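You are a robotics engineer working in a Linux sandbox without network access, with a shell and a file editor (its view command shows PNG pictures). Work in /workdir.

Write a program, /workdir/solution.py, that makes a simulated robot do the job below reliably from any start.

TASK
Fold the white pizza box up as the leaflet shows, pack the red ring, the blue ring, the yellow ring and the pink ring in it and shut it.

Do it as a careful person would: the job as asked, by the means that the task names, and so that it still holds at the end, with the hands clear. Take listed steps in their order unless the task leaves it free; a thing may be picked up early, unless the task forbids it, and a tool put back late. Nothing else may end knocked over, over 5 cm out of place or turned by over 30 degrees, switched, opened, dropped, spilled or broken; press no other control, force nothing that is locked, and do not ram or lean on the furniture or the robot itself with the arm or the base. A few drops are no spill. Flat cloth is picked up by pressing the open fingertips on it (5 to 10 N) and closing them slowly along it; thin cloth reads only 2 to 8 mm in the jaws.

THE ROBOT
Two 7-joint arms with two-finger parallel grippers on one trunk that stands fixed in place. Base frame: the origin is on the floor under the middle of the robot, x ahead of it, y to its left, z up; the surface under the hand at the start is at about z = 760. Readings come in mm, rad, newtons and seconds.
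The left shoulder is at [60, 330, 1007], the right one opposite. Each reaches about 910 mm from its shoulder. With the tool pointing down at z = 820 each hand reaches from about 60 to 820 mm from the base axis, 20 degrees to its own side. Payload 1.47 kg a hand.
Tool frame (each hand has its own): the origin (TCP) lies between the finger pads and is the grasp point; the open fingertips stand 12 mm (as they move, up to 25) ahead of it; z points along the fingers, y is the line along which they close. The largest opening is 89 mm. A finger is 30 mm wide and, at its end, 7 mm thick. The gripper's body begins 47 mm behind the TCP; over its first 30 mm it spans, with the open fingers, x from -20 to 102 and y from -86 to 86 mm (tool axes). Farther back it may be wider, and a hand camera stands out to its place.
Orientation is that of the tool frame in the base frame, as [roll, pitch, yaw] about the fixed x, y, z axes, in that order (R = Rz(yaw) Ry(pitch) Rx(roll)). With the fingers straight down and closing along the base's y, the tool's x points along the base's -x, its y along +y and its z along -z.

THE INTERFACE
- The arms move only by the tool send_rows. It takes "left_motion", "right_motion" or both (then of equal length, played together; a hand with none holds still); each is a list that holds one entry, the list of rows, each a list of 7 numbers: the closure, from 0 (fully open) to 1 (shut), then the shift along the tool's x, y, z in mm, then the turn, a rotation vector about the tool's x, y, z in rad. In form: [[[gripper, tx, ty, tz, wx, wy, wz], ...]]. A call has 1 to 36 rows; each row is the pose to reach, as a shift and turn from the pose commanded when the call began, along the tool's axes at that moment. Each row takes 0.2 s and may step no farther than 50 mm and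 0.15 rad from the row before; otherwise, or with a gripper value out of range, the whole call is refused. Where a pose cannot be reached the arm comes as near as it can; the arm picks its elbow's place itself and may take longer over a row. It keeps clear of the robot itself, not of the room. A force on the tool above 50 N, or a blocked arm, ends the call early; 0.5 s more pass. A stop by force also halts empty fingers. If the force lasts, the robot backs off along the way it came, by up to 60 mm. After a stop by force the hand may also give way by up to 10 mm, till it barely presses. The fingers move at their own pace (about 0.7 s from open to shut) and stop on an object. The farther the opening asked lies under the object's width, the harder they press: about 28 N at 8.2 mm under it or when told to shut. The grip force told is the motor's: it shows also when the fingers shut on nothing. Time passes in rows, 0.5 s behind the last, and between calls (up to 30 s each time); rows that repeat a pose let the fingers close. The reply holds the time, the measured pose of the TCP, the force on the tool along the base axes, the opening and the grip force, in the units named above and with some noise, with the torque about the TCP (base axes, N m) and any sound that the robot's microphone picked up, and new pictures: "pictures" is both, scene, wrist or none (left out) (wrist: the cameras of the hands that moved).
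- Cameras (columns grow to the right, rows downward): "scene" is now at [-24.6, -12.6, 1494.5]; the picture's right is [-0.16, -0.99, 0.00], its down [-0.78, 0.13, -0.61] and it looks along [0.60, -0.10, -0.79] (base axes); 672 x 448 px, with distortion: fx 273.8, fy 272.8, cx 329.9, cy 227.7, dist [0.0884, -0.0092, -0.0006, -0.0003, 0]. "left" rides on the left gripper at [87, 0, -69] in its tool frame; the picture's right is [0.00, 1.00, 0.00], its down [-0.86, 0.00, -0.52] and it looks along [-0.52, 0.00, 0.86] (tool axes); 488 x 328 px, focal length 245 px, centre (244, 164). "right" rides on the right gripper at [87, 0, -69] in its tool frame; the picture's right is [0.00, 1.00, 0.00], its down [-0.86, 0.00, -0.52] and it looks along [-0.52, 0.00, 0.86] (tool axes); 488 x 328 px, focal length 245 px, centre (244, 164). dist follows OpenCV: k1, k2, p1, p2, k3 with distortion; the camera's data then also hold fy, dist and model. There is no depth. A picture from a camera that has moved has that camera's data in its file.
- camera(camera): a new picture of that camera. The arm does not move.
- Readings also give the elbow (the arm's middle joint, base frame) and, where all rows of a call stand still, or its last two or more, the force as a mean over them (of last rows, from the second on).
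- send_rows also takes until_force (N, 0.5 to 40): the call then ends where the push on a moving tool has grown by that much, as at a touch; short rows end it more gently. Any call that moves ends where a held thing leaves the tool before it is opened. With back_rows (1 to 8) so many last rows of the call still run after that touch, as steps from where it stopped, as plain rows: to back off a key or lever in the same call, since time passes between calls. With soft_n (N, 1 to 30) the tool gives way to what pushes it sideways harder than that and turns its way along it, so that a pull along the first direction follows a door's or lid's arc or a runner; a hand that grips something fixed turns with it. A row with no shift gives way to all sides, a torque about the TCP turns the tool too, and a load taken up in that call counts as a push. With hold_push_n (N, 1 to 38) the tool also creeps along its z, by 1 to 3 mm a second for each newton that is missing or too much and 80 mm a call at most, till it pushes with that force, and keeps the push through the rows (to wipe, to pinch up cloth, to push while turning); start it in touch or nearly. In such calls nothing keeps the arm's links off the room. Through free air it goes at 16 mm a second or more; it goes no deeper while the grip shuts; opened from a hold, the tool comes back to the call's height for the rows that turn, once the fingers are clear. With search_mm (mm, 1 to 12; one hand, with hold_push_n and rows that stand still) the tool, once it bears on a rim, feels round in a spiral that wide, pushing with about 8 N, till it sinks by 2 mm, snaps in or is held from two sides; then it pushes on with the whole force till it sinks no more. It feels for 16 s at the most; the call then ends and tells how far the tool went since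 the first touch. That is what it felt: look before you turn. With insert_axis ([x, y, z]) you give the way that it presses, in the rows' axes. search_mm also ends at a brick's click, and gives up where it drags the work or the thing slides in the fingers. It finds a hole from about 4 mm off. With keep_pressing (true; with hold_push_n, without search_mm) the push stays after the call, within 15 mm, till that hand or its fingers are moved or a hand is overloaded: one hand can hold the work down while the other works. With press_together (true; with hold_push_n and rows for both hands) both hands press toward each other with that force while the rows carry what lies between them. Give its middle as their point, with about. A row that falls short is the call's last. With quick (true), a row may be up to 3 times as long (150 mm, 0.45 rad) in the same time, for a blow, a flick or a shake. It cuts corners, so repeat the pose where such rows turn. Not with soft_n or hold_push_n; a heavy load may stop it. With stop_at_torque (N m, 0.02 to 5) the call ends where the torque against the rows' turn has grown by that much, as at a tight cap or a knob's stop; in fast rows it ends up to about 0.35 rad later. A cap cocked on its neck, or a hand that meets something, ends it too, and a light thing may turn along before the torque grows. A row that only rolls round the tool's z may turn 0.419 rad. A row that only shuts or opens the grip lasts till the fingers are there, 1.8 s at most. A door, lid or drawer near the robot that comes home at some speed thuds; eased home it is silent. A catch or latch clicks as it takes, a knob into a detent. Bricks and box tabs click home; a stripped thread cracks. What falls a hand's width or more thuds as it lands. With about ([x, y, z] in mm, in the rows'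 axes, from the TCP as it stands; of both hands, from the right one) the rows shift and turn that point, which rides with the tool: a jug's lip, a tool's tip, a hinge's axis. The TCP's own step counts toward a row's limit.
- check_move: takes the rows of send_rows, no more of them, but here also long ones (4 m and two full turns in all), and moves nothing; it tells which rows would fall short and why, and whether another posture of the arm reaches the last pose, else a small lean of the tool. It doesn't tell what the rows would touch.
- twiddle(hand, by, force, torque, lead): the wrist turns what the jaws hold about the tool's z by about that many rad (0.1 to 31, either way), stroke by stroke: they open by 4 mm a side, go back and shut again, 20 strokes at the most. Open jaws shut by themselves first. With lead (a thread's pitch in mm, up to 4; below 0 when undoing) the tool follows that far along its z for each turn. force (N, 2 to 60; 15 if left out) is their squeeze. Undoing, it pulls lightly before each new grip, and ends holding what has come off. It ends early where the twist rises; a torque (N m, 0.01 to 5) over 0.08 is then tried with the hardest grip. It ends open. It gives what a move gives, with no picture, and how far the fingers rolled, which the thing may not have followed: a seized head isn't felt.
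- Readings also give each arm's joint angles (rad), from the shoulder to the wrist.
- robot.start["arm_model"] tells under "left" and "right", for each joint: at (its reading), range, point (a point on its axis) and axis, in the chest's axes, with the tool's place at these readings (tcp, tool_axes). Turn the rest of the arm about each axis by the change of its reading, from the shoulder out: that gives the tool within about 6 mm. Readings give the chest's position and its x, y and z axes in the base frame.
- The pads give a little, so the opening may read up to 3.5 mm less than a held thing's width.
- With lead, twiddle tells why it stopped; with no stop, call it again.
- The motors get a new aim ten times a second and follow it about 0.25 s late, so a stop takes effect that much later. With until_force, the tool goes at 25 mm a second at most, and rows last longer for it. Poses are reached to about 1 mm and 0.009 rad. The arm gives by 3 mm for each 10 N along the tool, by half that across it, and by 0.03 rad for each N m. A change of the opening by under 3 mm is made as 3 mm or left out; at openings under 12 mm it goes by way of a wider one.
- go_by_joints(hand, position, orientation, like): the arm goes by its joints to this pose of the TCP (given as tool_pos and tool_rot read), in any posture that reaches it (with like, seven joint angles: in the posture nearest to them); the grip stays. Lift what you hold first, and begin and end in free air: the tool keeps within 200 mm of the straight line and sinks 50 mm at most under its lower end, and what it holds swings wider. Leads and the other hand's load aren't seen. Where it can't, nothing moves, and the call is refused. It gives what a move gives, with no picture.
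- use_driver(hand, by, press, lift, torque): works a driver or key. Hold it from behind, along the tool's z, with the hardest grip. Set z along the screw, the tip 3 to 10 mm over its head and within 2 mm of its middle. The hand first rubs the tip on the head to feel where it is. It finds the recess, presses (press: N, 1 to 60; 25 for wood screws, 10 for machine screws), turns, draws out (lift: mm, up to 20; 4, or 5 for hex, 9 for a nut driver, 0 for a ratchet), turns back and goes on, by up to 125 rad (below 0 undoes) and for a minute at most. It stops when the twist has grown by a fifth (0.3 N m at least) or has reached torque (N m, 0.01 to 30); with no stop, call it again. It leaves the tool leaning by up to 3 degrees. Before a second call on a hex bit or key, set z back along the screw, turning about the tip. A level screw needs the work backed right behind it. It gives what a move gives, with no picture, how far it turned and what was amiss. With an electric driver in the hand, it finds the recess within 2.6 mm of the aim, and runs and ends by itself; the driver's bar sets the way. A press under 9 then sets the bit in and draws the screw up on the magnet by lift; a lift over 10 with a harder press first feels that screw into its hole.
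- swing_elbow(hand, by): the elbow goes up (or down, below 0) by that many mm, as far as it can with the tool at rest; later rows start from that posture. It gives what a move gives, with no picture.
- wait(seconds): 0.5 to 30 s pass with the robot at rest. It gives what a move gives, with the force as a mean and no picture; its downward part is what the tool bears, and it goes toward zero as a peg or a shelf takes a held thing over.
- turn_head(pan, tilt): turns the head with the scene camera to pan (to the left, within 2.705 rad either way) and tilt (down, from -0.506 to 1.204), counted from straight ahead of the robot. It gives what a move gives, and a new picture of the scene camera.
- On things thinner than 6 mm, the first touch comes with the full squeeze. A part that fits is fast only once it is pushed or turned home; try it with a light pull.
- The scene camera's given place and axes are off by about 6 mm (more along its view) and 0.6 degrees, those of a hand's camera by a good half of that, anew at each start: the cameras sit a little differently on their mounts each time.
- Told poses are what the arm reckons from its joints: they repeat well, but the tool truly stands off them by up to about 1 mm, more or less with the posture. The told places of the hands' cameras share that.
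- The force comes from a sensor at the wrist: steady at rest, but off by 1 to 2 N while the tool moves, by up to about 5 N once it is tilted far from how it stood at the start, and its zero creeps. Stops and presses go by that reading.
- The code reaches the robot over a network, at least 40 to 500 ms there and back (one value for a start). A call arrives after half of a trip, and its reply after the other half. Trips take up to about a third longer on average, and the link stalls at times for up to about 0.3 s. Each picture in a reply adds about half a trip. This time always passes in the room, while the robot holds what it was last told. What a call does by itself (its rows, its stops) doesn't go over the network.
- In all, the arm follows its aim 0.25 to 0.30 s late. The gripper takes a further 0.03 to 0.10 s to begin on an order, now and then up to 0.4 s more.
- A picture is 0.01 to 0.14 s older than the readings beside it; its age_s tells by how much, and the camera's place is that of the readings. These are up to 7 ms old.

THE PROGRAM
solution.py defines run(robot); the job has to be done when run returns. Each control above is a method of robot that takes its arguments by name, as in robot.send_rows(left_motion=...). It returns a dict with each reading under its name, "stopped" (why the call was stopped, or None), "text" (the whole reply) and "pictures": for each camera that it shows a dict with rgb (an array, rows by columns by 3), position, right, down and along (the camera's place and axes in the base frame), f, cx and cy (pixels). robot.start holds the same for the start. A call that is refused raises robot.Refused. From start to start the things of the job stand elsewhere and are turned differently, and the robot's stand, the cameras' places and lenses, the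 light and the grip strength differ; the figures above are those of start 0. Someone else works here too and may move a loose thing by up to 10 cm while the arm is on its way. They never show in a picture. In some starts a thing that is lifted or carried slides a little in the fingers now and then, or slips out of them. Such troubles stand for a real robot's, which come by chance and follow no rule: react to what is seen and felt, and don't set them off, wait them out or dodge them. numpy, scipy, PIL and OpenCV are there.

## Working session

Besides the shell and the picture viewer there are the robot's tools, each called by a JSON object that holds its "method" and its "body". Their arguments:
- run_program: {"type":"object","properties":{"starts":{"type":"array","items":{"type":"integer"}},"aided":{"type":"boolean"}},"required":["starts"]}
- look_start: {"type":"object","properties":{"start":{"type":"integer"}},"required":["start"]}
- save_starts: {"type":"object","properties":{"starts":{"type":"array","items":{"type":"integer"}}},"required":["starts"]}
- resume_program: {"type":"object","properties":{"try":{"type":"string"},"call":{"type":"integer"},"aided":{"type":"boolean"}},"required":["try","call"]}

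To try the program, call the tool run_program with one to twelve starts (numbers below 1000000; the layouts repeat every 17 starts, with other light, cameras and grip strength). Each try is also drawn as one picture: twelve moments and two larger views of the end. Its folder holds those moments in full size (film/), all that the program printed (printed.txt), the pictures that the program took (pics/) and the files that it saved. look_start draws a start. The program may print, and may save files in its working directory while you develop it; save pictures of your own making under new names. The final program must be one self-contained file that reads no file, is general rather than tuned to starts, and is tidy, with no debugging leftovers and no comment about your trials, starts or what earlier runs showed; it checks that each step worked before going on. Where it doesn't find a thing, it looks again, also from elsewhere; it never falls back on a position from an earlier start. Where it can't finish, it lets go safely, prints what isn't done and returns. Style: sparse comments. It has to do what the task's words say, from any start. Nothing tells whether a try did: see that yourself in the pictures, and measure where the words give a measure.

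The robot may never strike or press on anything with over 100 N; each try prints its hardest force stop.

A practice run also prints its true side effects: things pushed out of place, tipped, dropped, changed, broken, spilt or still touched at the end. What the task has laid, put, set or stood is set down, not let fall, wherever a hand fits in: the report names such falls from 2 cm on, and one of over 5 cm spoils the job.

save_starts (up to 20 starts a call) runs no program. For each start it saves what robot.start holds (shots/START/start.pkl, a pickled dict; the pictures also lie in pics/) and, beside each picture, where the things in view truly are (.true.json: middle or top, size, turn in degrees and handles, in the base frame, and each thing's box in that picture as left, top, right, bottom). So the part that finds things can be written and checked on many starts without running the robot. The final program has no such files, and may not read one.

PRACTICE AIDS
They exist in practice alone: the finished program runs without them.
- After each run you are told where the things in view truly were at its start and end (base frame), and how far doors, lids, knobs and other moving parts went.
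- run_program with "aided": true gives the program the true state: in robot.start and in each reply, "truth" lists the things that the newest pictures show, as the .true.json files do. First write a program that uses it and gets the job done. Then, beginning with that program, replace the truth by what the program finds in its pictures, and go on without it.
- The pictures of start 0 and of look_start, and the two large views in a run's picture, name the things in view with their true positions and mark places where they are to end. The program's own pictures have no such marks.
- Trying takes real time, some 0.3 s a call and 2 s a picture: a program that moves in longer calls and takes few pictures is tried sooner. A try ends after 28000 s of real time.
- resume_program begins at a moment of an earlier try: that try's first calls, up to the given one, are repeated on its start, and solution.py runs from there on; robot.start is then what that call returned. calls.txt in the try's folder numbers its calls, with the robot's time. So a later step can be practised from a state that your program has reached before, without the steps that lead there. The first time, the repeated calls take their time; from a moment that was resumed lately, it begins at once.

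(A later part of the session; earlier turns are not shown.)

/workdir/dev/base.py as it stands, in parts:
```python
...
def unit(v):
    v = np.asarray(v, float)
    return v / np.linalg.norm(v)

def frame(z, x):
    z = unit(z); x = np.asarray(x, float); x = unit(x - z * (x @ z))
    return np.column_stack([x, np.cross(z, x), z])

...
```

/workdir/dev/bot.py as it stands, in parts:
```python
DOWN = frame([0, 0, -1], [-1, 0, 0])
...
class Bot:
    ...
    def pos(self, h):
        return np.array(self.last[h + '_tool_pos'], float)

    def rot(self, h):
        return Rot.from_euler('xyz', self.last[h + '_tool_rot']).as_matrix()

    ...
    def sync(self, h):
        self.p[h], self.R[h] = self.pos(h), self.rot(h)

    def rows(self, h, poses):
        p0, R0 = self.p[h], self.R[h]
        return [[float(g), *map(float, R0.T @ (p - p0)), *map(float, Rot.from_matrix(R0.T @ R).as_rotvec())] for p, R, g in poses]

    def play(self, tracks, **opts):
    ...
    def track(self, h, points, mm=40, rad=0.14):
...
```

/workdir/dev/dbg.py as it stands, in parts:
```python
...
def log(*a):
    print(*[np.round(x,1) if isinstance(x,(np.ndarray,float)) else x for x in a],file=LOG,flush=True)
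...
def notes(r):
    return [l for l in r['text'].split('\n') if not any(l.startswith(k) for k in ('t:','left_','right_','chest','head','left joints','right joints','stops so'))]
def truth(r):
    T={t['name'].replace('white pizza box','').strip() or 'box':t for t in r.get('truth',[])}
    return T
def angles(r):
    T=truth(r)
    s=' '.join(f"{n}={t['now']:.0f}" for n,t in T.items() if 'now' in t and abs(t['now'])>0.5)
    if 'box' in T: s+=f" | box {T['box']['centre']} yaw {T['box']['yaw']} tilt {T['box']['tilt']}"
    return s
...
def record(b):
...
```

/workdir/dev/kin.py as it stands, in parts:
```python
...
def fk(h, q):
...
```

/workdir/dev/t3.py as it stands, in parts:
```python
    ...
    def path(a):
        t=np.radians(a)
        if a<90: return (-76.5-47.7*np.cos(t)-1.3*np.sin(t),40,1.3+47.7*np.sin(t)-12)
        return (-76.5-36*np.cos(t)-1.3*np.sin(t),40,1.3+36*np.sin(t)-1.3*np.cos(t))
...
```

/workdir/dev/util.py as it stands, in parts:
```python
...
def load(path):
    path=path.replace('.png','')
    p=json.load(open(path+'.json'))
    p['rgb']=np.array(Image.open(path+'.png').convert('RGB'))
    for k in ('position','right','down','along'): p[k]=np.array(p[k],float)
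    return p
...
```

View /workdir/dev/v.png

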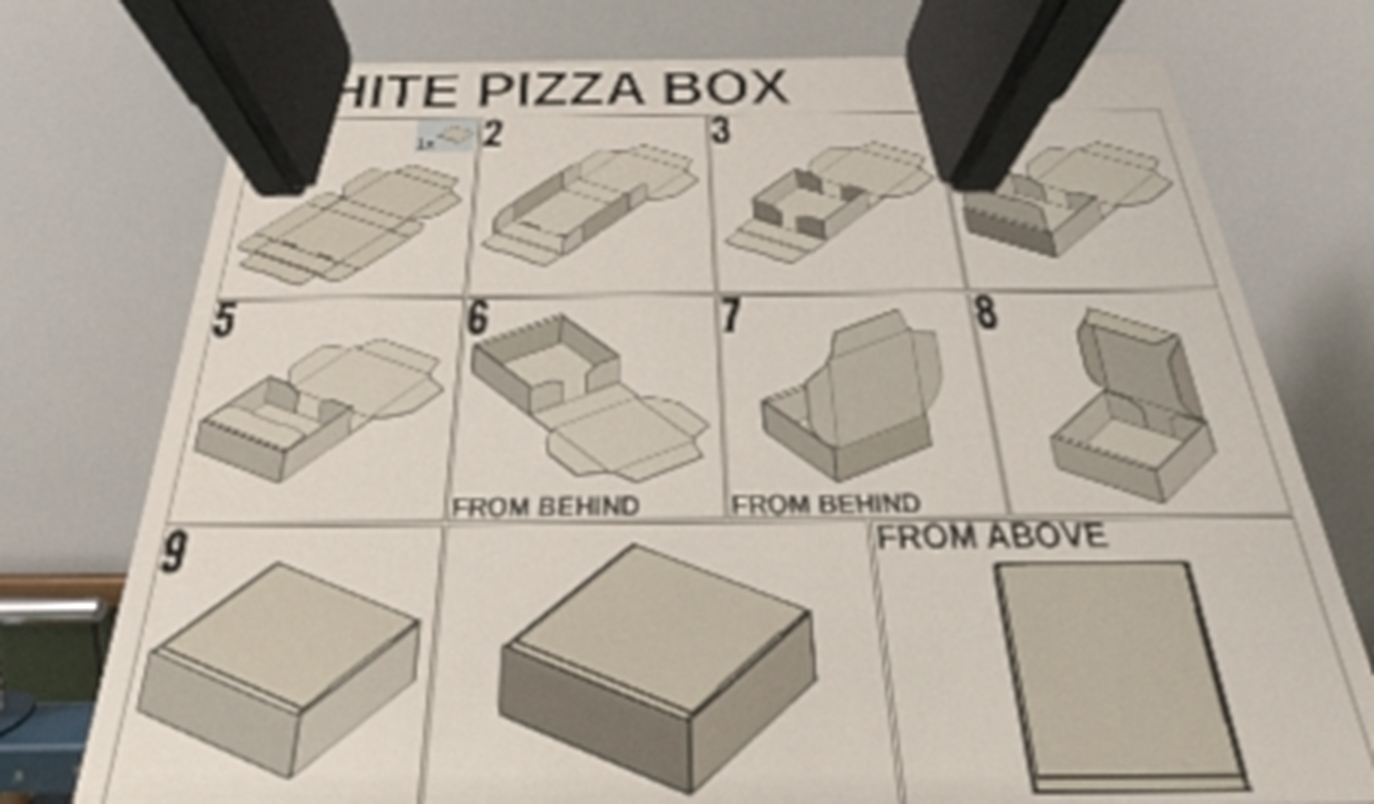

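```bash
cd /workdir; cat > dev/fitc.py <<'E'
import sys,json,glob
sys.path.insert(0,'dev')
exec(open('dev/base.py').read()); exec(open('dev/kin.py').read())
from scipy.optimize import nnls
np.set_printoptions(suppress=True,linewidth=200,precision=3)
D=[json.loads(l) for f in sorted(glob.glob('runs/*/rec.jsonl')) for l in open(f)]
A=[];y=[];rows=[]
for d in D:
    F=np.array(d['F']);M=np.array(d['M'])*1000
    if np.linalg.norm(F)<2.5: continue
    p,R,pts,ax=fk(d['h'],d['q'])
    Jv=np.cross(ax,p-pts);tau=Jv@F+ax@M
    dp=np.array(d['p'])-d['cp']; dr=Rot.from_matrix(Rot.from_euler('xyz',d['rot']).as_matrix()@np.array(d['cR']).T).as_rotvec()
    A.append(np.vstack([Jv.T*tau,ax.T*tau*200]));y.append(np.r_[dp,dr*200]);rows.append((d['h'],F,dp,dr))
print(len(A))
c,res=nnls(np.vstack(A),np.concatenate(y));print('rad/Nm',c*1000,res/np.sqrt(len(A)*6))
for a,r in list(zip(A,rows))[:30]: print(r[0],r[1],r[2],(a@c)[:3],r[3]*200,(a@c)[3:])
E
python3 dev/fitc.py; python3 - <<'E'
import json
for s in range(17):
    import glob
    T={}
    for f in glob.glob(f'/workdir/shots/{s}/pics/*.true.json'):
        for t in json.load(open(f))['things']: T[t['name']]=t
    print(s,T['white pizza box']['centre'],T['white pizza box']['yaw'],T['napkin ring board']['centre'],T['napkin ring board']['yaw'])
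E
```

```text
17
rad/Nm [0.001 0.002 0.002 0.    0.011 0.007 0.019] 0.8403169117956382
left [-8.7 -0.3  3.9] [-4.556 -0.347 -0.2  ] [-3.855 -0.195 -1.589] [ 0.974  2.335 -0.205] [1.049 2.547 0.046]
left [-8.9  1.2 -1.5] [-6.675  0.832 -4.325] [-5.303  1.08  -3.782] [ 1.4    2.705 -0.003] [ 1.855  4.027 -0.261]
left [-8.   2.3  3.2] [-4.276  0.535 -0.948] [-3.669  0.925 -1.74 ] [ 1.406  2.703 -0.803] [ 1.361  2.777 -0.497]
left [-5.7  0.3  3. ] [-2.561 -0.16   0.17 ] [-2.33  -0.28  -0.663] [ 0.501  1.367 -0.204] [ 0.506  1.547 -0.102]
left [-3.9 -0.2  0.9] [-2.339 -0.195 -0.025] [-1.997 -0.311 -0.957] [0.272 0.983 0.196] [ 0.452  1.356 -0.192]
left [-3.9  0.1  0.7] [-2.039 -0.295 -0.425] [-1.943 -0.177 -1.006] [0.272 0.983 0.196] [ 0.438  1.376 -0.079]
left [-3.2 -0.4  2.1] [-0.993 -0.437  0.548] [-1.274 -0.673 -0.065] [ 0.059  0.798 -0.203] [0.072 0.728 0.007]
left [-2.  -0.7  3.2] [-0.198 -0.388  1.178] [-0.406 -0.95   0.908] [ 0.015  0.199 -0.001] [-0.209 -0.019 -0.072]
left [-7.2  0.6 10.4] [-1.264 -0.537  4.292] [-1.368 -1.303  2.513] [ 0.405  2.778 -0.21 ] [-0.094  0.441 -0.199]
left [-5.9  1.6  9.9] [-1.164  0.163  3.792] [-0.744 -0.395  2.515] [ 0.374  2.379 -0.008] [ 0.045  0.209 -0.162]
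left [-7.6  1.7 16.2] [-0.596 -0.476  7.562] [-0.002 -1.241  5.153] [ 0.079  3.804 -0.217] [-0.402 -0.642 -0.16 ]
left [-10.2   0.2   4.5] [-4.394 -0.096 -0.2  ] [-4.505 -0.029 -1.891] [ 0.632  3.162 -0.397] [1.27  3.035 0.01 ]
left [-10.2   0.6  -1. ] [-6.513  0.684 -3.925] [-5.85   0.763 -3.911] [ 1.4    2.705 -0.392] [ 1.951  4.286 -0.362]
left [-8.7  2.1  4.7] [-3.914  0.487 -0.348] [-3.769  0.654 -1.354] [ 1.434  3.102 -0.99 ] [ 1.291  2.731 -0.604]
left [-3.4 -0.4  1.2] [-0.134 -0.621  0.452] [-1.613 -0.547 -0.564] [0.456 0.769 0.001] [ 0.253  1.016 -0.158]
left [-3.  -0.6  0.8] [-0.234 -0.721  0.252] [-1.499 -0.64  -0.576] [ 0.014  0.199 -0.   ] [ 0.177  0.93  -0.126]
left [-2.8 -0.6  0.8] [-0.334 -0.621  0.452] [-1.471 -0.602 -0.573] [ 0.029  0.399 -0.   ] [ 0.17   0.922 -0.097]
0 [594.0, 87.0, 761.0] 2.0 [480.0, -230.0, 766.0] 28.0
1 [599.0, 0.0, 761.0] 3.0 [623.0, -323.0, 766.0] 140.0Traceback (most recent call last):
  File "<stdin>", line 7, in <module>
KeyError: 'napkin ring board'
```

```bash
cd /workdir; python3 - <<'E'
import json,glob,pickle
for s in range(17):
    T={}
    for f in glob.glob(f'/workdir/shots/{s}/pics/*.true.json'):
        for t in json.load(open(f))['things']: T[t['name']]=t
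    bd=T.get('napkin ring board',{})
    print(s,T['white pizza box']['centre'],T['white pizza box']['yaw'],bd.get('centre'),bd.get('yaw'),[T[k+' ring']['centre'][:2] for k in ('red','blue','yellow','pink') if k+' ring' in T])
E
tail -20 runs/014_start2/calls.txt | cut -c1-200; head -30 runs/013_start2/log.txt | cut -c1-250
```

```text
0 [594.0, 87.0, 761.0] 2.0 [480.0, -230.0, 766.0] 28.0 [[462.0, -287.0], [537.0, -248.0], [423.0, -212.0], [498.0, -173.0]]
1 [599.0, 0.0, 761.0] 3.0 [623.0, -323.0, 766.0] 140.0 [[683.0, -318.0], [618.0, -263.0], [628.0, -383.0], [563.0, -328.0]]
2 [496.0, 101.0, 761.0] -4.0 None None [[596.0, -242.0], [610.0, -159.0], [512.0, -229.0], [526.0, -145.0]]
3 [540.0, 56.0, 761.0] 0.0 None None [[496.0, -268.0], [438.0, -206.0], [434.0, -327.0], [376.0, -265.0]]
4 [544.0, 24.0, 761.0] -3.0 [485.0, -287.0, 766.0] 29.0 [[469.0, -345.0], [543.0, -303.0], [427.0, -271.0], [501.0, -229.0]]
5 [495.0, 84.0, 761.0] -1.0 None None [[514.0, -273.0], [599.0, -275.0], [516.0, -188.0], [601.0, -190.0]]
6 [590.0, 106.0, 761.0] 0.0 [516.0, -243.0, 766.0] -150.0 [[531.0, -185.0], [458.0, -228.0], [574.0, -258.0], [500.0, -301.0]]
7 [498.0, 96.0, 761.0] -5.0 None None [[368.0, -177.0], [338.0, -257.0], [448.0, -206.0], [418.0, -286.0]]
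8 [598.0, 98.0, 761.0] 2.0 [480.0, -247.0, 766.0] -87.0 [[435.0, -207.0], [439.0, -292.0], [520.0, -203.0], [524.0, -287.0]]
9 [598.0, 102.0, 761.0] -3.0 [646.0, -227.0, 766.0] 133.0 [[706.0, -229.0], [649.0, -167.0], [644.0, -287.0], [586.0, -225.0]]
10 [590.0, 56.0, 761.0] 0.0 [486.0, -290.0, 766.0] -54.0 [[427.0, -281.0], [477.0, -350.0], [496.0, -231.0], [546.0, -300.0]]
11 [600.0, 30.0, 761.0] -5.0 [579.0, -295.0, 766.0] 125.0 [[638.0, -305.0], [589.0, -235.0], [568.0, -354.0], [520.0, -284.0]]
12 [598.0, 96.0, 761.0] 3.0 [480.0, -263.0, 766.0] 99.0 [[528.0, -298.0], [516.0, -214.0], [444.0, -311.0], [432.0, -227.0]]
13 [600.0, 99.0, 761.0] 2.0 [508.0, -223.0, 766.0] -133.0 [[506.0, -163.0], [448.0, -225.0], [568.0, -221.0], [510.0, -283.0]]
14 [590.0, 56.0, 761.0] 0.0 [510.0, -293.0, 766.0] -145.0 [[520.0, -234.0], [450.0, -283.0], [569.0, -303.0], [500.0, -352.0]]
15 [540.0, 106.0, 761.0] 0.0 None None [[533.0, -147.0], [506.0, -228.0], [614.0, -174.0], [587.0, -255.0]]
16 [540.0, 106.0, 761.0] 0.0 [496.0, -217.0, 766.0] 153.0 [[553.0, -199.0], [477.0, -160.0], [514.0, -274.0], [439.0, -236.0]]
42 158.0 s send_rows
43 159.2 s send_rows
44 160.9 s send_rows
45 162.4 s send_rows
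46 164.8 s send_rows
47 165.1 s camera
48 167.7 s send_rows
49 167.9 s camera
50 169.2 s send_rows
51 171.7 s send_rows
52 171.9 s camera
53 174.6 s send_rows
54 174.9 s camera
55 176.0 s send_rows
56 178.5 s send_rows
57 178.8 s camera
58 181.3 s send_rows
59 181.6 s camera
60 197.5 s wait
61 197.9 s camera
jump right [0.53, 0.46, 0.11, 1.93, 0.58, 0.54, 0.21] [0.532, 0.463, 0.099, 1.932, 0.581, 0.543, 0.213] [ 0.1 -0.5  0.5] []
jump left [0.5, -0.05, 0.0, 2.59, -0.05, 0.54, 2.04] [0.401, -0.051, 0.099, 2.594, -0.031, 0.545, 2.026] [-0.2  0.3 -0.3] []
[ 30.1 -39.5   2.9] [ 3.8  1.1 29. ] []
table [-130.6   40.3    0.3] [ 0.  -0.1 -0.2]
in [-123.    39.5   -0.5] [-8.7 -0.3  3.9]
up [-119.8   40.5   14.9] [-8.9  1.2 -1.5]
up [-104.4   40.5   36.5] [-8.   2.3  3.2]
lift left side=51 | box [496.0, 101.0, 761.0] yaw -4.0 tilt 0
released left side=23 | box [496.0, 101.0, 761.0] yaw -4.0 tilt 0
[-96.7  39.7  34.5] [-5.7  0.3  3. ]
70 left side=64 | box [496.0, 101.0, 761.0] yaw -4.0 tilt 0
[ 0.  -0.1  0. ]
released left side=31 | box [496.0, 101.0, 761.0] yaw -4.0 tilt 0
[-78.3  39.6  37.5] [-3.9 -0.2  0.9]
93 left side=87 | box [496.0, 101.0, 761.0] yaw -4.0 tilt 0
[ 0.1 -0.2  0. ]
released left side=44 | box [496.0, 101.0, 761.0] yaw -4.0 tilt 0
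[-78.   39.6  37.1] [-3.9  0.1  0.7]
93 left side=88 | box [496.0, 101.0, 761.0] yaw -4.0 tilt 0
held [-3.9  0.1  0.7]
[ 0.1 -0.3  0.2]
released left side=51 | box [496.0, 101.0, 761.0] yaw -4.0 tilt 0
[-64.7  39.5  35.6] [-3.2 -0.4  2.1]
113 left side=108 | box [496.0, 101.0, 761.0] yaw -4.0 tilt 0
[ 0.   0.  -0.1]
released left side=57 | box [496.0, 101.0, 761.0] yaw -4.0 tilt 0
[-53.1  39.6  29.7] [-2.  -0.7  3.2]
133 left side=128 | box [496.0, 101.0, 761.0] yaw -4.0 tilt 0
[ 0.1 -0.1 -0.1]
released left side=67 | box [496.0, 101.0, 761.0] yaw -4.0 tilt 0
```

```bash
cd /workdir; cat > dev/job.py <<'E'

def rz(a):
    return Rot.from_euler('z', a, degrees=True).as_matrix()

def tool(phi, lean=0, to=0):
    """Fingers down, the camera toward azimuth phi, the hand leaning toward azimuth `to` (degrees)."""
    axis = np.array([-np.sin(np.radians(to)), np.cos(np.radians(to)), 0])
    return Rot.from_rotvec(axis * np.radians(lean)).as_matrix() @ rz(phi - 180) @ DOWN

def reach(g):
    return np.interp(g, [0, .1, .2, .3, .4, .5, .6, .7, .9, 1], [12.8, 16, 18.8, 21, 22.5, 23.9, 24.7, 25.5, 25.5, 24.8])

def pad(R, g, toward):
    """Tool-frame place of the tip edge of the pad on the finger that lies toward `toward`."""
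    return np.array([0, np.sign(R[:, 1] @ toward) * 44.35 * (1 - g), reach(g)])

def azimuth(v):
    return np.degrees(np.arctan2(v[1], v[0]))

def sc(a):
    return np.sin(np.radians(a)), np.cos(np.radians(a))

def steps(a, b, step):
    return np.linspace(a, b, int(np.ceil(abs(b - a) / step)) + 1)[1:]

TIP = np.array([0, 0, 24.8])
UP = np.array([0, 0, 1.])
SHOULDER = {'left': np.array([60, 330, 1007.]), 'right': np.array([60, -330, 1007.])}

class Job:
    def __init__(self, robot):
        self.robot, self.b = robot, Bot(robot)
        self.c, self.Y = np.zeros(3), np.eye(3)

    def pose(self, at, R, g, off=None):
        """The hand's pose that brings its point `off` to `at`; `at` and R are in the box frame."""
        off = np.array([0, 0, reach(g)]) if off is None else off
        return self.c + self.Y @ (np.asarray(at, float) - R @ off), self.Y @ R, g

    def where(self, h, off=TIP):
        return self.Y.T @ (self.b.pos(h) + self.b.rot(h) @ off - self.c)

    def force(self, h):
        return self.Y.T @ self.b.force(h)

    def move(self, h, poses, mm=40, rad=0.14, **opts):
        return self.b.play({h: self.b.track(h, poses, mm, rad)}, **opts)

    def jump(self, h, pose):
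        jump(self.b, h, pose[0], pose[1])

    def rise(self, h, w):
        self.move(h, [(self.b.p[h] + UP * max(0, w - self.where(h)[2]), None, None)])

    def hold(self, h, at, R, push=30):
        b = self.b
        self.move(h, [self.pose([*at, 70], R, 1), self.pose([*at, 12], R, 1)])
        self.move(h, [self.pose([*at, -5], R, 1)], mm=3, until_force=3)
        back = unit((SHOULDER[h] - b.p[h]) * [1, 1, 0])
        b.play({h: [(b.p[h], b.R[h], 1)] * 6}, hold_push_n=push, keep_pressing=True,
               insert_axis=[float(x) for x in b.R[h].T @ unit(0.5 * back - UP)])
        log('hold', h, self.where(h), self.force(h), notes(b.last))

    def let_go(self, h, w=90):
        self.b.sync(h)
        p = self.b.p[h]
        self.move(h, [(p + UP * 10, None, None), (p + UP * w, None, None)], mm=20)

    def lift_flap(self, h, hinge, out, length, phi, push, top=54):
        """Presses a pad against the flat flap's edge and carries the edge up by friction."""
        g, out = 0.2, np.array([*out, 0.])
        R = tool(phi, 3.5, azimuth(out))
        off = pad(R, g, out)
        at = lambda r, w: self.pose(np.array([*hinge, w]) + out * r, R, g, off)
        self.move(h, [at(length + 6, 65), at(length + 6, 5)])
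        self.move(h, [at(length + 6, -6)], mm=1.5, until_force=2)
        table = self.where(h, off)[2]
        depth = push / 1.6
        self.move(h, [at(length + 3, table - 1), at(length - depth, table - 1)], mm=2)
        log('in', table, self.where(h, off), self.force(h))
        got = self.force(h) @ out
        depth += np.clip((push - got) / 1.6, -3, 4)
        def arc(a):
            s, c = sc(a)
            d = depth + min(a, 24) / 12
            return at((length - d) * c, table + (length - 0.3 * d) * s)
        self.move(h, [at(length - depth, table - 1)] * 2 + [arc(a) for a in steps(0, 24, 2)])
        log('up', self.where(h, off), self.force(h))
        self.move(h, [arc(a) for a in steps(24, top, 3)])
        log('up', self.where(h, off), self.force(h))
        return at

    def fold_flap(self, h, hinge, out, length, phi, angle, push=9):
        at = self.lift_flap(h, hinge, out, length, phi, push)
        edge = lambda a, d: at((length + d) * sc(a)[1], length * sc(a)[0])
        def behind(a):
            s, c = sc(a)
            if a < 90:
                return at(length * c + 1.3 * s, 1.3 + length * s - 12)
            return at((length - 12) * c + 1.3 * s, 1.3 + (length - 12) * s - 1.3 * c)
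        self.move(h, [edge(48, -4), edge(40, -2), edge(32, 0), edge(28, 5), edge(24, 8), at(length + 5, 10), at(length + 5, 4)])
        self.move(h, [behind(18)] + [behind(a) for a in steps(18, angle, 8)])
        log('over', self.force(h)); self.see('over')
        self.robot.wait(seconds=4)
        self.move(h, [behind(a) for a in steps(angle, 70, 12)] + [at(length * 0.4 + 8, 65)])
        self.see('released')

    def fold_ear(self, h, su, sv, angle):
        phi = 90 * sv
        def behind(e, w=15):
            s, c = sc(e)
            along, normal = np.array([-su * s, sv * c, 0]), np.array([su * c, sv * s, 0])
            R = tool(phi, 3 + 19 * abs(c), azimuth(normal))
            corner = np.array([-15.3, -np.sign(R[:, 1] @ [su, 0, 0]) * 5.5 * np.clip(c / 0.3, -1, 1), 24.8])
            return self.pose(np.array([su * 76.5, sv * 73.3, w]) + 44 * along + 1.3 * normal, R, 1, corner)
        self.move(h, [behind(-14, 70), behind(-14)])
        self.move(h, [behind(e) for e in steps(-14, angle, 10)])
        log('ear over', self.force(h), notes(self.b.last)); self.see('over')
        self.robot.wait(seconds=4)
        self.move(h, [behind(e) for e in steps(angle, 75, 15)] + [behind(75, 70)])
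        self.see('released')

    def see(self, tag):
        r = self.robot.camera(camera='scene'); log(tag, round(r['t']), angles(r)); self.take(r)

    def take(self, r):
        T = truth(r)
        if 'box' in T:
            self.c = np.array([*T['box']['centre'][:2], 760.])
            ax = next((T[k]['axis'] for k in ('front wall', 'back wall') if k in T), None)
            if ax is not None:
                self.Y = rz(np.degrees(np.arctan(ax[1] / ax[0])))

    def drag(self, h, shift, turn):
        R = tool(90)
        at = np.array([0, 45.])
        self.move(h, [self.pose([*at, 12], R, 0.2)])
        self.move(h, [self.pose([*at, -5], R, 0.2)], mm=3, until_force=3)
        w = self.where(h, np.array([0, 0, reach(.2)]))[2]
        self.move(h, [self.pose([*at, w - 1.5], R, 0.2)] * 2); log('drag', self.force(h))
        self.move(h, [self.pose([*(at + shift), w - 1.5], rz(turn) @ R, 0.2)], mm=5); log('drag', self.force(h))
        self.let_go(h, 60)
        self.see('dragged')
E
cat > dev/m1.py <<'E'

def run(robot):
    j = Job(robot); b = j.b; record(b); j.take(robot.start)
    b.play({'left': b.track('left', [(j.pose([-40, 120, 200], DOWN, .2)[0], None, 0.2)]), 'right': b.track('right', [(j.pose([-30, -200, 250], DOWN, 1)[0], None, 1)])})
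    j.jump('left', j.pose([0, 45, 70], tool(90), .2))
    j.drag('left', np.array([-42, 10]), -2)
    j.move('left', [j.pose([-100, 60, 80], tool(90), .2)])
    R = tool(0, 25, -90)
    j.jump('right', j.pose([0, -45, 80], R, 1))
    j.hold('right', (0, -45), R)
    j.fold_flap('left', (-76.5, 40), (-1, 0), 47.7, 90, 148)
    j.fold_flap('left', (76.5, 40), (1, 0), 47.7, 90, 148)
    j.fold_ear('left', 1, 1, 152)
    j.fold_ear('left', -1, 1, 152)
E
cat > dev/mk.sh <<'E'
#!/bin/sh
cd /workdir; cat dev/base.py dev/bot.py dev/kin.py dev/dbg.py dev/job.py dev/$1.py > solution.py; python3 -c "import ast;ast.parse(open('solution.py').read())"
E
chmod +x dev/mk.sh; dev/mk.sh m1
```

```text
(no output)
```

{"method": "run_program", "body": {"starts": [0], "aided": true}}

```text
start 0: the program crashed; ended at 16 s after 8 calls; force stops 0; side effects: none; picture: runs/015_start0/film.png
truly, at the start (base frame, mm): white pizza box middle [594.0, 87.0, 761.0], turned 2.0 degrees; red ring middle [462.0, -287.0, 780.0], turned 28.0 degrees; white pizza box inside top [594.0, 88.0, 763.0], turned 2.0 degrees; blue ring middle [537.0, -248.0, 780.0], turned 28.0 degrees; yellow ring middle [423.0, -212.0, 780.0], turned 28.0 degrees; pink ring middle [498.0, -173.0, 780.0], turned 28.0 degrees; napkin ring board middle [480.0, -230.0, 766.0], turned 28.0 degrees; white pizza box left side middle [493.0, 83.0, 761.0], turned to 0.0 degrees (shut 90.0, open 0.0); white pizza box left front ear middle [497.0, -20.0, 761.0], turned to -0.0 degrees (shut 90.0, open 0.0); white pizza box left back ear middle [489.0, 183.0, 761.0], turned to 0.0 degrees (shut 90.0, open 0.0); white pizza box inner wall middle [600.0, -68.0, 761.0], turned to -0.0 degrees (shut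 90.0, open 0.0); white pizza box wall top middle [599.0, -41.0, 761.0], turned to -0.0 degrees (shut 90.0, open 0.0); white pizza box front wall middle [598.0, -14.0, 761.0], turned to -0.0 degrees (shut 90.0, open 0.0); white pizza box back wall middle [590.0, 187.0, 761.0], turned to -0.0 degrees (shut 90.0, open 0.0); white pizza box left lid wing middle [496.0, 282.0, 761.0], turned to 0.0 degrees (shut 90.0, open 0.0)
truly, at the end (base frame, mm): white pizza box middle [593.0, 87.0, 761.0], turned 2.0 degrees; red ring middle [462.0, -287.0, 780.0], turned 28.0 degrees; white pizza box inside top [593.0, 89.0, 763.0], turned 2.0 degrees; blue ring middle [537.0, -248.0, 780.0], turned 28.0 degrees; yellow ring middle [423.0, -212.0, 780.0], turned 28.0 degrees; pink ring middle [498.0, -173.0, 780.0], turned 28.0 degrees; white pizza box back wall middle [589.0, 188.0, 762.0], turned to 0.0 degrees (shut 90.0, open 0.0); white pizza box left back ear middle [489.0, 183.0, 762.0], turned to 0.0 degrees (shut 90.0, open 0.0); white pizza box left side middle [492.0, 83.0, 762.0], turned to 0.0 degrees (shut 90.0, open 0.0); white pizza box lid middle [585.0, 283.0, 762.0], turned to -0.0 degrees (shut 90.0, open 0.0); white pizza box right back ear middle [689.0, 191.0, 762.0], turned to 0.0 degrees (shut 90.0, open 0.0); white pizza box right side middle [693.0, 91.0, 762.0], turned to 0.0 degrees (shut 90.0, open 0.0); white pizza box left lid wing middle [495.0, 283.0, 762.0], turned to 0.0 degrees (shut 90.0, open 0.0); white pizza box front wall middle [597.0, -14.0, 762.0], turned to 0.0 degrees (shut 90.0, open 0.0); white pizza box left front ear middle [496.0, -19.0, 762.0], turned to -0.0 degrees (shut 90.0, open 0.0); white pizza box wall top middle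 [598.0, -41.0, 762.0], turned to -0.0 degrees (shut 90.0, open 0.0)
truly, parts that move: white pizza box left side turns from 90 (shut) to 0 (open) degrees: 0 at the start, 0 to 0 on the way, 0 at the end; white pizza box left front ear turns from 90 (shut) to 0 (open) degrees: -0 at the start, -0 to -0 on the way, -0 at the end; white pizza box left back ear turns from 90 (shut) to 0 (open) degrees: 0 at the start, 0 to 0 on the way, 0 at the end; white pizza box inner wall turns from 90 (shut) to 0 (open) degrees: -0 at the start, -0 to -0 on the way, -0 at the end; white pizza box wall top turns from 90 (shut) to 0 (open) degrees: -0 at the start, -0 to -0 on the way, -0 at the end; white pizza box front wall turns from 90 (shut) to 0 (open) degrees: -0 at the start, -0 to -0 on the way, 0 at the end; white pizza box back wall turns from 90 (shut) to 0 (open) degrees: -0 at the start, -0 to -0 on the way, 0 at the end; white pizza box left lid wing turns from 90 (shut) to 0 (open) degrees: 0 at the start, 0 to 0 on the way, 0 at the end
Traceback (most recent call last):
  File "solution.py", line 354, in run
    j.drag('left', np.array([-42, 10]), -2)
    ~~~~~~^^^^^^^^^^^^^^^^^^^^^^^^^^^^^^^^^
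  File "solution.py", line 348, in drag
    self.see('dragged')
    ~~~~~~~~^^^^^^^^^^^
  File "solution.py", line 329, in see
    r = self.robot.camera(camera='scene'); log(tag, round(r['t']), angles(r)); self.take(r)
                                                          ~^^^^^
KeyError: 't'
```

```bash
cd /workdir; cat runs/015_start0/log.txt runs/015_start0/calls.txt
```

```text
jump left [0.35, 0.45, 0.0, 1.79, -0.0, 0.9, 1.97] [0.372, 0.452, -0.017, 1.787, 0.009, 0.902, 1.962] [-0.3 -0.5  0.2] []
drag [0.  0.3 2.4]
drag [ 1.  -0.3  2.7]
1 2.2 s send_rows
2 8.5 s go_by_joints
3 9.5 s send_rows
4 11.1 s send_rows
5 12.2 s send_rows
6 14.6 s send_rows
7 16.0 s send_rows
8 16.1 s camera
```

```bash
cd /workdir; python3 - <<'E'
s=open('dev/job.py').read()
s=s.replace("log(tag, round(r['t']), angles(r))","log(tag, angles(r))")
i=s.index('    def drag(')
s=s[:i]+'''    def pull_near(self, h, by):
        """Draws the blank toward the robot by its far edge, with both fingers."""
        R, g = tool(0, 12, 180), 0.3
        off = np.array([-15.3, 0, reach(g)])
        at = lambda u, w: self.pose([u, 36, w], R, g, off)
        self.jump(h, at(135, 60))
        self.move(h, [at(135, 60), at(135, 7)])
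        self.move(h, [at(135, -6)], mm=1.5, until_force=2)
        table = self.where(h, off)[2]
        self.move(h, [at(128, table), at(124 - by, table)], mm=6)
        log('pull', table, self.force(h))
        self.move(h, [at(130 - by, table + 3), at(130 - by, 70)])
        self.see('pulled')
'''
open('dev/job.py','w').write(s)
s=open('dev/m1.py').read()
s=s.replace("""    j.jump('left', j.pose([0, 45, 70], tool(90), .2))
    j.drag('left', np.array([-42, 10]), -2)
""","""    j.pull_near('left', 70)
""")
open('dev/m1.py','w').write(s)
E
dev/mk.sh m1
```

```text
(no output)
```

{"method": "run_program", "body": {"starts": [0], "aided": true}}

```text
start 0: the program ran to its end; ended at 105 s after 46 calls; force stops 0; side effects: ring box is still touched; picture: runs/016_start0/film.png
truly, at the start (base frame, mm): white pizza box middle [594.0, 87.0, 761.0], turned 2.0 degrees; red ring middle [462.0, -287.0, 780.0], turned 28.0 degrees; white pizza box inside top [594.0, 88.0, 763.0], turned 2.0 degrees; blue ring middle [537.0, -248.0, 780.0], turned 28.0 degrees; yellow ring middle [423.0, -212.0, 780.0], turned 28.0 degrees; pink ring middle [498.0, -173.0, 780.0], turned 28.0 degrees; napkin ring board middle [480.0, -230.0, 766.0], turned 28.0 degrees; white pizza box left side middle [493.0, 83.0, 761.0], turned to 0.0 degrees (shut 90.0, open 0.0); white pizza box left front ear middle [497.0, -20.0, 761.0], turned to -0.0 degrees (shut 90.0, open 0.0); white pizza box left back ear middle [489.0, 183.0, 761.0], turned to 0.0 degrees (shut 90.0, open 0.0); white pizza box inner wall middle [600.0, -68.0, 761.0], turned to -0.0 degrees (shut 90.0, open 0.0); white pizza box wall top middle [599.0, -41.0, 761.0], turned to -0.0 degrees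 (shut 90.0, open 0.0); white pizza box front wall middle [598.0, -14.0, 761.0], turned to -0.0 degrees (shut 90.0, open 0.0); white pizza box back wall middle [590.0, 187.0, 761.0], turned to -0.0 degrees (shut 90.0, open 0.0); white pizza box left lid wing middle [496.0, 282.0, 761.0], turned to 0.0 degrees (shut 90.0, open 0.0)
truly, at the end (base frame, mm): white pizza box middle [523.0, 82.0, 761.0], turned 2.0 degrees; red ring middle [462.0, -287.0, 780.0], turned 28.0 degrees; white pizza box inside top [523.0, 83.0, 763.0], turned 2.0 degrees; blue ring middle [537.0, -248.0, 780.0], turned 28.0 degrees; yellow ring middle [423.0, -212.0, 780.0], turned 28.0 degrees; pink ring middle [498.0, -173.0, 780.0], turned 28.0 degrees; white pizza box front wall middle [527.0, -19.0, 761.0], turned to 0.1 degrees (shut 90.0, open 0.0); white pizza box left back ear middle [463.0, 155.0, 791.0], turned to 85.1 degrees (shut 90.0, open 0.0); white pizza box wall top middle [528.0, -46.0, 762.0], turned to -0.0 degrees (shut 90.0, open 0.0); white pizza box left front ear middle [444.0, -24.0, 785.0], turned to -0.9 degrees (shut 90.0, open 0.0); white pizza box right front ear middle [611.0, -17.0, 784.0], turned to -0.5 degrees (shut 90.0, open 0.0); white pizza box back wall middle [519.0, 182.0, 762.0], turned to 0.3 degrees (shut 90.0, open 0.0); white pizza box left side middle [440.0, 78.0, 785.0], turned to 75.8 degrees (shut 90.0, open 0.0); white pizza box right side middle [607.0, 85.0, 784.0], turned to 72.0 degrees (shut 90.0, open 0.0); white pizza box inner wall middle [529.0, -73.0, 762.0], turned to -0.0 degrees (shut 90.0, open 0.0); white pizza box right back ear middle [578.0, 159.0, 793.0], turned to 86.2 degrees (shut 90.0, open 0.0)
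truly, parts that move: white pizza box left side turns from 90 (shut) to 0 (open) degrees: 0 at the start, 0 to 139.8 on the way, 75.8 at the end; white pizza box left front ear turns from 90 (shut) to 0 (open) degrees: -0 at the start, -11 to -0 on the way, -0.9 at the end; white pizza box left back ear turns from 90 (shut) to 0 (open) degrees: 0 at the start, -11 to 147 on the way, 85.1 at the end; white pizza box inner wall turns from 90 (shut) to 0 (open) degrees: -0 at the start, -0 to -0 on the way, -0 at the end; white pizza box wall top turns from 90 (shut) to 0 (open) degrees: -0 at the start, -0 to -0 on the way, -0 at the end; white pizza box front wall turns from 90 (shut) to 0 (open) degrees: -0 at the start, -0 to 0.1 on the way, 0.1 at the end; white pizza box back wall turns from 90 (shut) to 0 (open) degrees: -0 at the start, -0 to 0.4 on the way, 0.3 at the end; white pizza box left lid wing turns from 90 (shut) to 0 (open) degrees: 0 at the start, 0 to 0 on the way, 0 at the end
```

```bash
cd /workdir; cat runs/016_start0/log.txt; tail -1 runs/016_start0/calls.txt
```

```text
jump left [0.35, 0.81, -0.06, 1.28, -0.04, 0.86, 0.37] [0.353, 0.808, -0.07, 1.281, -0.028, 0.855, 0.365] [-0.1 -0.2 -0.2] []
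pull -0.5 [1.1 0.7 2.2]
pulled  | box [524.0, 83.0, 762.0] yaw 2.0 tilt 0
jump right [0.48, 0.39, 0.08, 1.93, 0.57, 0.68, 0.1] [0.524, 0.389, 0.037, 1.923, 0.59, 0.691, 0.079] [ 0.1 -0.1  0.3] []
hold right [  0.7 -45.    3.3] [ 3.7  4.9 28.9] []
in 0.0 [-124.    39.5   -0.7] [-8.7 -1.5  3.5]
up [-120.3   39.9   15.5] [-10.5  -1.5  -1.6]
up [-104.9   40.    36.4] [-8.9  1.5  4.6]
over [-4.5  1.4  7.7]
over left side=138 left front ear=-6 left back ear=-6 | box [524.0, 82.0, 761.0] yaw 2.0 tilt 0
released left side=80 left back ear=-1 left front ear=-1 | box [524.0, 82.0, 761.0] yaw 2.0 tilt 0
in -0.3 [122.6  39.6   0.7] [ 8.1 -0.7 -0.6]
up [116.7  40.7  18.9] [ 8.1  0.3 -1.7]
up [99.8 39.4 36.3] [-0.1  0.4 -0.3]
over [1.  0.5 4.7]
over right side=134 left front ear=-1 left side=80 left back ear=-1 | box [523.0, 82.0, 761.0] yaw 2.0 tilt 0
released right side=77 left front ear=-1 right front ear=-1 left side=80 left back ear=-1 | box [523.0, 82.0, 761.0] yaw 2.0 tilt 0
ear over [ 0.   0.5 -0.1] []
over right back ear=149 right side=72 left front ear=-1 right front ear=-1 left side=80 left back ear=-1 | box [523.0, 82.0, 761.0] yaw 2.0 tilt 0
released right back ear=86 left front ear=-1 right front ear=-1 left side=80 right side=72 | box [523.0, 82.0, 761.0] yaw 2.0 tilt 0
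ear over [0.  0.6 0. ] []
over left back ear=147 left side=76 left front ear=-1 right side=72 right back ear=86 | box [523.0, 82.0, 761.0] yaw 2.0 tilt 0
released left back ear=85 left front ear=-1 left side=76 right side=72 right back ear=86 | box [523.0, 82.0, 761.0] yaw 2.0 tilt 0
46 104.5 s camera
```

View /workdir/runs/016_start0/film.png

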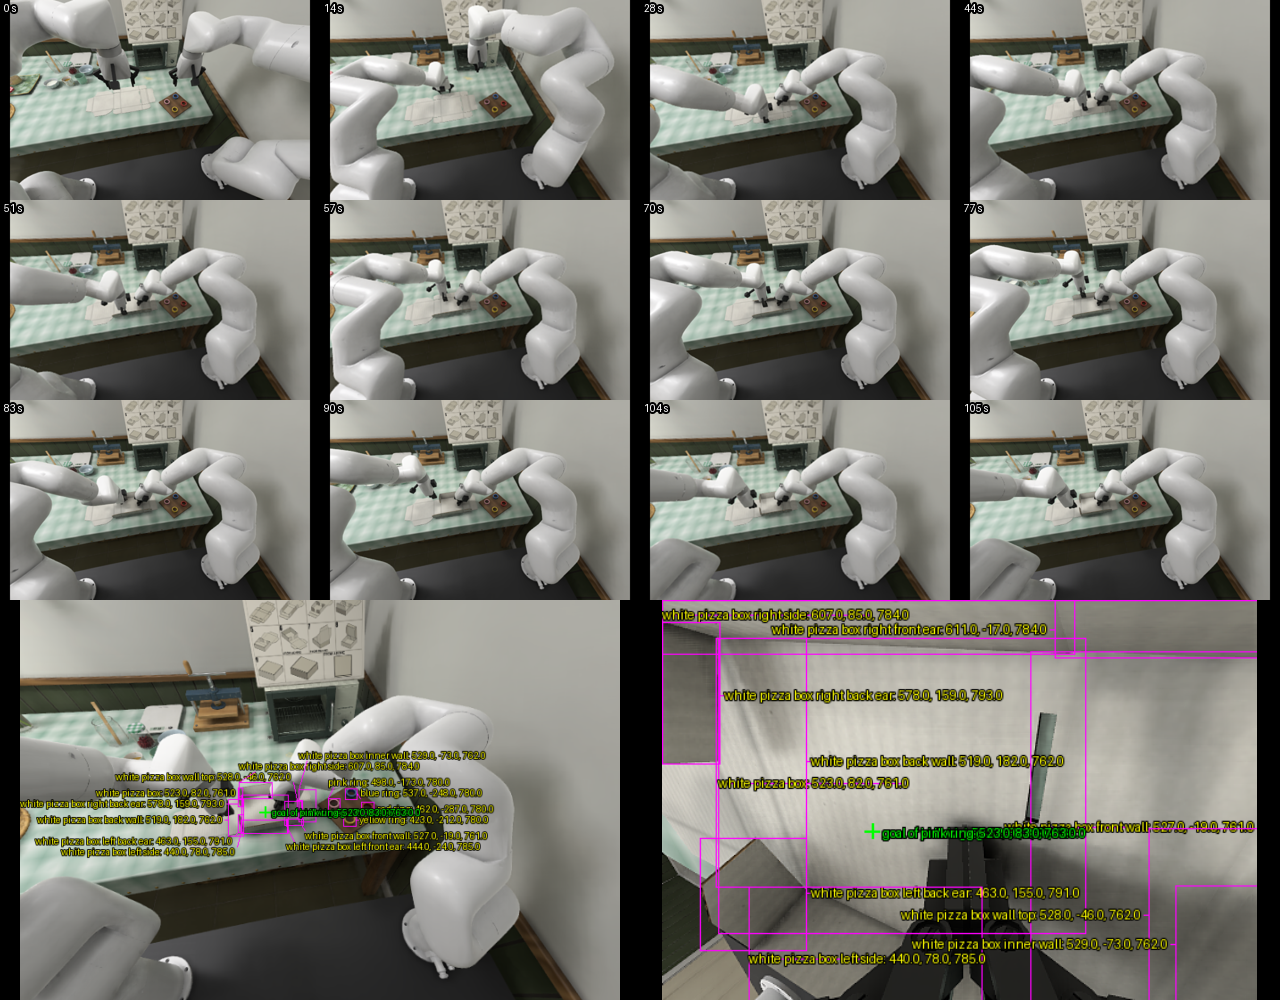

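```bash
cd /workdir; ls -la --time-style=full-iso runs/016_start0 runs/016_start0/film | head -30; ls -la --time-style=full-iso solution.py
```

```text
runs/016_start0:
total 1472
drwxr-xr-x  4 agent agent    4096 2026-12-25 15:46:29.803549698 +0000 .
drwxr-xr-x 17 agent agent    4096 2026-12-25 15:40:34.763536721 +0000 ..
-rw-r--r--  1 agent agent     870 1970-01-01 00:00:00.000000000 +0000 calls.txt
drwxr-xr-x  2 agent agent    4096 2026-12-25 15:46:29.775549697 +0000 film
-rw-r--r--  1 agent agent 1453107 1970-01-01 00:00:00.000000000 +0000 film.png
-rw-r--r--  1 agent agent    1703 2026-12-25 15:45:37.539547787 +0000 log.txt
drwxr-xr-x  2 agent agent    4096 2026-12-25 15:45:37.526948949 +0000 pics
-rw-r--r--  1 agent agent       0 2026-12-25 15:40:35.306620033 +0000 printed.txt
-rw-r--r--  1 agent agent   12155 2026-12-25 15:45:35.220596857 +0000 rec.jsonl
-rw-r--r--  1 agent agent   15993 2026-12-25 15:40:34.770335155 +0000 solution.py

runs/016_start0/film:
total 2704
drwxr-xr-x 2 agent agent   4096 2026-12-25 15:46:29.775549697 +0000 .
drwxr-xr-x 4 agent agent   4096 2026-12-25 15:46:29.803549698 +0000 ..
-rw-r--r-- 1 agent agent 252856 1970-01-01 00:00:00.000000000 +0000 00_0s.png
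-rw-r--r-- 1 agent agent 232869 1970-01-01 00:00:00.000000000 +0000 01_14s.png
-rw-r--r-- 1 agent agent 223141 1970-01-01 00:00:00.000000000 +0000 02_28s.png
-rw-r--r-- 1 agent agent 219420 1970-01-01 00:00:00.000000000 +0000 03_44s.png
-rw-r--r-- 1 agent agent 221025 1970-01-01 00:00:00.000000000 +0000 04_51s.png
-rw-r--r-- 1 agent agent 221343 1970-01-01 00:00:00.000000000 +0000 05_57s.png
-rw-r--r-- 1 agent agent 227784 1970-01-01 00:00:00.000000000 +0000 06_70s.png
-rw-r--r-- 1 agent agent 228316 1970-01-01 00:00:00.000000000 +0000 07_77s.png
-rw-r--r-- 1 agent agent 230143 1970-01-01 00:00:00.000000000 +0000 08_83s.png
-rw-r--r-- 1 agent agent 228517 1970-01-01 00:00:00.000000000 +0000 09_90s.png
-rw-r--r-- 1 agent agent 221987 1970-01-01 00:00:00.000000000 +0000 10_104s.png
-rw-r--r-- 1 agent agent 233042 1970-01-01 00:00:00.000000000 +0000 11_105s.png
-rw-r--r-- 1 agent agent 15993 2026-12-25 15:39:43.207534837 +0000 solution.py
```

```bash
cd /workdir
python3 - <<'E'
s=open('dev/job.py').read()
s+='''
    def roll_front(self, h):
        at = self.lift_flap(h, (0, -76.5), (0, -1), 101, 0, 5.5, top=50)
        self.see('lifted')
        self.move(h, [at(101 * sc(a)[1] + 1.3, 1.3 + 101 * sc(a)[0] - np.interp(a, [50, 85], [2, 15])) for a in steps(50, 94, 5)])
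        log('front up', self.force(h)); self.see('up')
        self.move(h, [at(101 * sc(a)[1] + 1.3, 1.3 + 101 * sc(a)[0] - 15) for a in steps(94, 35, 10)] + [at(95, 120)])
        self.see('released')

    def roll_over(self, h):
        def pinch(v, w, lean, gap):
            R, g = tool(0, lean, -90), 1 - gap / 88.7
            return self.pose([0, v, w], R, g, pad(R, g, [0, 1, 0]))
        self.move(h, [pinch(-175, 110, 10, 50), pinch(-175, 52, 20, 50)])
        self.move(h, [pinch(-76.5 - 84 * sc(a)[1] - 7, 1.3 + 84 * sc(a)[0], np.interp(a, [35, 70], [20, 35]), 50) for a in steps(35, 90, 8)])
        log('B up', self.force(h)); self.see('B up')
        def over(a):
            s, c = sc(a)
            hinge = np.array([np.interp(a, [0, 90, 180], [-76.5, -76.5, -69]), 49])
            v, w = hinge + 34 * np.array([s, c]) + 1.3 * np.array([-c, s]) - [np.interp(a, [20, 70], [6, 0]), 0]
            lean = np.interp(a, [90, 135, 160, 180], [35, 20, 8, 0])
            gap = min(52, (v + 77.8) / sc(lean)[1]) if a > 60 else 50
            return pinch(v, w, lean, gap)
        for a0, a1 in ((0, 60), (60, 100), (100, 135), (135, 160), (160, 180)):
            self.move(h, [over(a) for a in steps(a0, a1, 6)])
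            log('roll', a1, self.force(h), self.b.last[h + '_opening'], self.b.last[h + '_grasp_force'], notes(self.b.last)); self.see('roll')
        self.move(h, [pinch(-69, 15, 0, 6)] * 3)
        log('shut', self.force(h), self.b.last[h + '_opening'], self.b.last[h + '_grasp_force'], notes(self.b.last)); self.see('shut')
        self.move(h, [(None, None, 0.6)] * 3); self.rise(h, 80); self.see('free')
'''
open('dev/job.py','w').write(s)
E
cat > dev/m2.py <<'E'

def run(robot):
    j = Job(robot); b = j.b; record(b); j.see('start'); b.g['left']=b.g['right']=1
    j.let_go('right', 70)
    R = tool(0, 30, 90)
    b.play({'right': b.track('right', [j.pose([60, -140, 80], tool(-90), 1)]), 'left': b.track('left', [j.pose([0, 100, 90], R, 1)])})
    j.hold('left', (0, 25), R)
    j.fold_ear('right', 1, -1, 152)
    j.fold_ear('right', -1, -1, 152)
    j.roll_front('right')
    j.roll_over('right')
E
dev/mk.sh m2
```

```text
(no output)
```

{"method": "resume_program", "body": {"try": "016_start0", "call": 46, "aided": true}}

```text
start 0: the program ran to its end; ended at 182 s after 46 calls; force stops 0; side effects: ring box is still touched; picture: runs/017_start0/film.png
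truly, at the start (base frame, mm): white pizza box middle [594.0, 87.0, 761.0], turned 2.0 degrees; red ring middle [462.0, -287.0, 780.0], turned 28.0 degrees; white pizza box inside top [594.0, 88.0, 763.0], turned 2.0 degrees; blue ring middle [537.0, -248.0, 780.0], turned 28.0 degrees; yellow ring middle [423.0, -212.0, 780.0], turned 28.0 degrees; pink ring middle [498.0, -173.0, 780.0], turned 28.0 degrees; napkin ring board middle [480.0, -230.0, 766.0], turned 28.0 degrees; white pizza box left side middle [493.0, 83.0, 761.0], turned to 0.0 degrees (shut 90.0, open 0.0); white pizza box left front ear middle [497.0, -20.0, 761.0], turned to -0.0 degrees (shut 90.0, open 0.0); white pizza box left back ear middle [489.0, 183.0, 761.0], turned to 0.0 degrees (shut 90.0, open 0.0); white pizza box inner wall middle [600.0, -68.0, 761.0], turned to -0.0 degrees (shut 90.0, open 0.0); white pizza box wall top middle [599.0, -41.0, 761.0], turned to -0.0 degrees (shut 90.0, open 0.0); white pizza box front wall middle [598.0, -14.0, 761.0], turned to -0.0 degrees (shut 90.0, open 0.0); white pizza box back wall middle [590.0, 187.0, 761.0], turned to -0.0 degrees (shut 90.0, open 0.0); white pizza box left lid wing middle [496.0, 282.0, 761.0], turned to 0.0 degrees (shut 90.0, open 0.0)
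truly, at the end (base frame, mm): white pizza box middle [519.0, 80.0, 761.0], turned 2.0 degrees; red ring middle [462.0, -287.0, 780.0], turned 28.0 degrees; white pizza box inside top [518.0, 81.0, 763.0], turned 2.0 degrees; blue ring middle [537.0, -248.0, 780.0], turned 28.0 degrees; yellow ring middle [423.0, -212.0, 780.0], turned 28.0 degrees; pink ring middle [498.0, -173.0, 780.0], turned 28.0 degrees; white pizza box back wall middle [515.0, 180.0, 761.0], turned to 0.2 degrees (shut 90.0, open 0.0); white pizza box right back ear middle [574.0, 157.0, 793.0], turned to 86.1 degrees (shut 90.0, open 0.0); white pizza box left back ear middle [456.0, 153.0, 793.0], turned to 85.0 degrees (shut 90.0, open 0.0); white pizza box left front ear middle [464.0, 1.0, 794.0], turned to 83.4 degrees (shut 90.0, open 0.0); white pizza box right side middle [602.0, 83.0, 784.0], turned to 72.0 degrees (shut 90.0, open 0.0); white pizza box left side middle [434.0, 77.0, 784.0], turned to 69.4 degrees (shut 90.0, open 0.0); white pizza box front wall middle [522.0, -21.0, 762.0], turned to 0.3 degrees (shut 90.0, open 0.0); white pizza box wall top middle [523.0, -48.0, 762.0], turned to -0.0 degrees (shut 90.0, open 0.0); white pizza box right front ear middle [606.0, -20.0, 784.0], turned to -0.3 degrees (shut 90.0, open 0.0); white pizza box inner wall middle [524.0, -75.0, 762.0], turned to -0.0 degrees (shut 90.0, open 0.0)
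truly, parts that move: white pizza box left side turns from 90 (shut) to 0 (open) degrees: 0 at the start, 0 to 139.8 on the way, 69.4 at the end; white pizza box left front ear turns from 90 (shut) to 0 (open) degrees: -0 at the start, -11 to 144.7 on the way, 83.4 at the end; white pizza box left back ear turns from 90 (shut) to 0 (open) degrees: 0 at the start, -11 to 147 on the way, 85 at the end; white pizza box inner wall turns from 90 (shut) to 0 (open) degrees: -0 at the start, -0 to -0 on the way, -0 at the end; white pizza box wall top turns from 90 (shut) to 0 (open) degrees: -0 at the start, -0 to -0 on the way, -0 at the end; white pizza box front wall turns from 90 (shut) to 0 (open) degrees: -0 at the start, -0 to 0.3 on the way, 0.3 at the end; white pizza box back wall turns from 90 (shut) to 0 (open) degrees: -0 at the start, -0 to 0.4 on the way, 0.2 at the end; white pizza box left lid wing turns from 90 (shut) to 0 (open) degrees: 0 at the start, 0 to 0 on the way, 0 at the end
```

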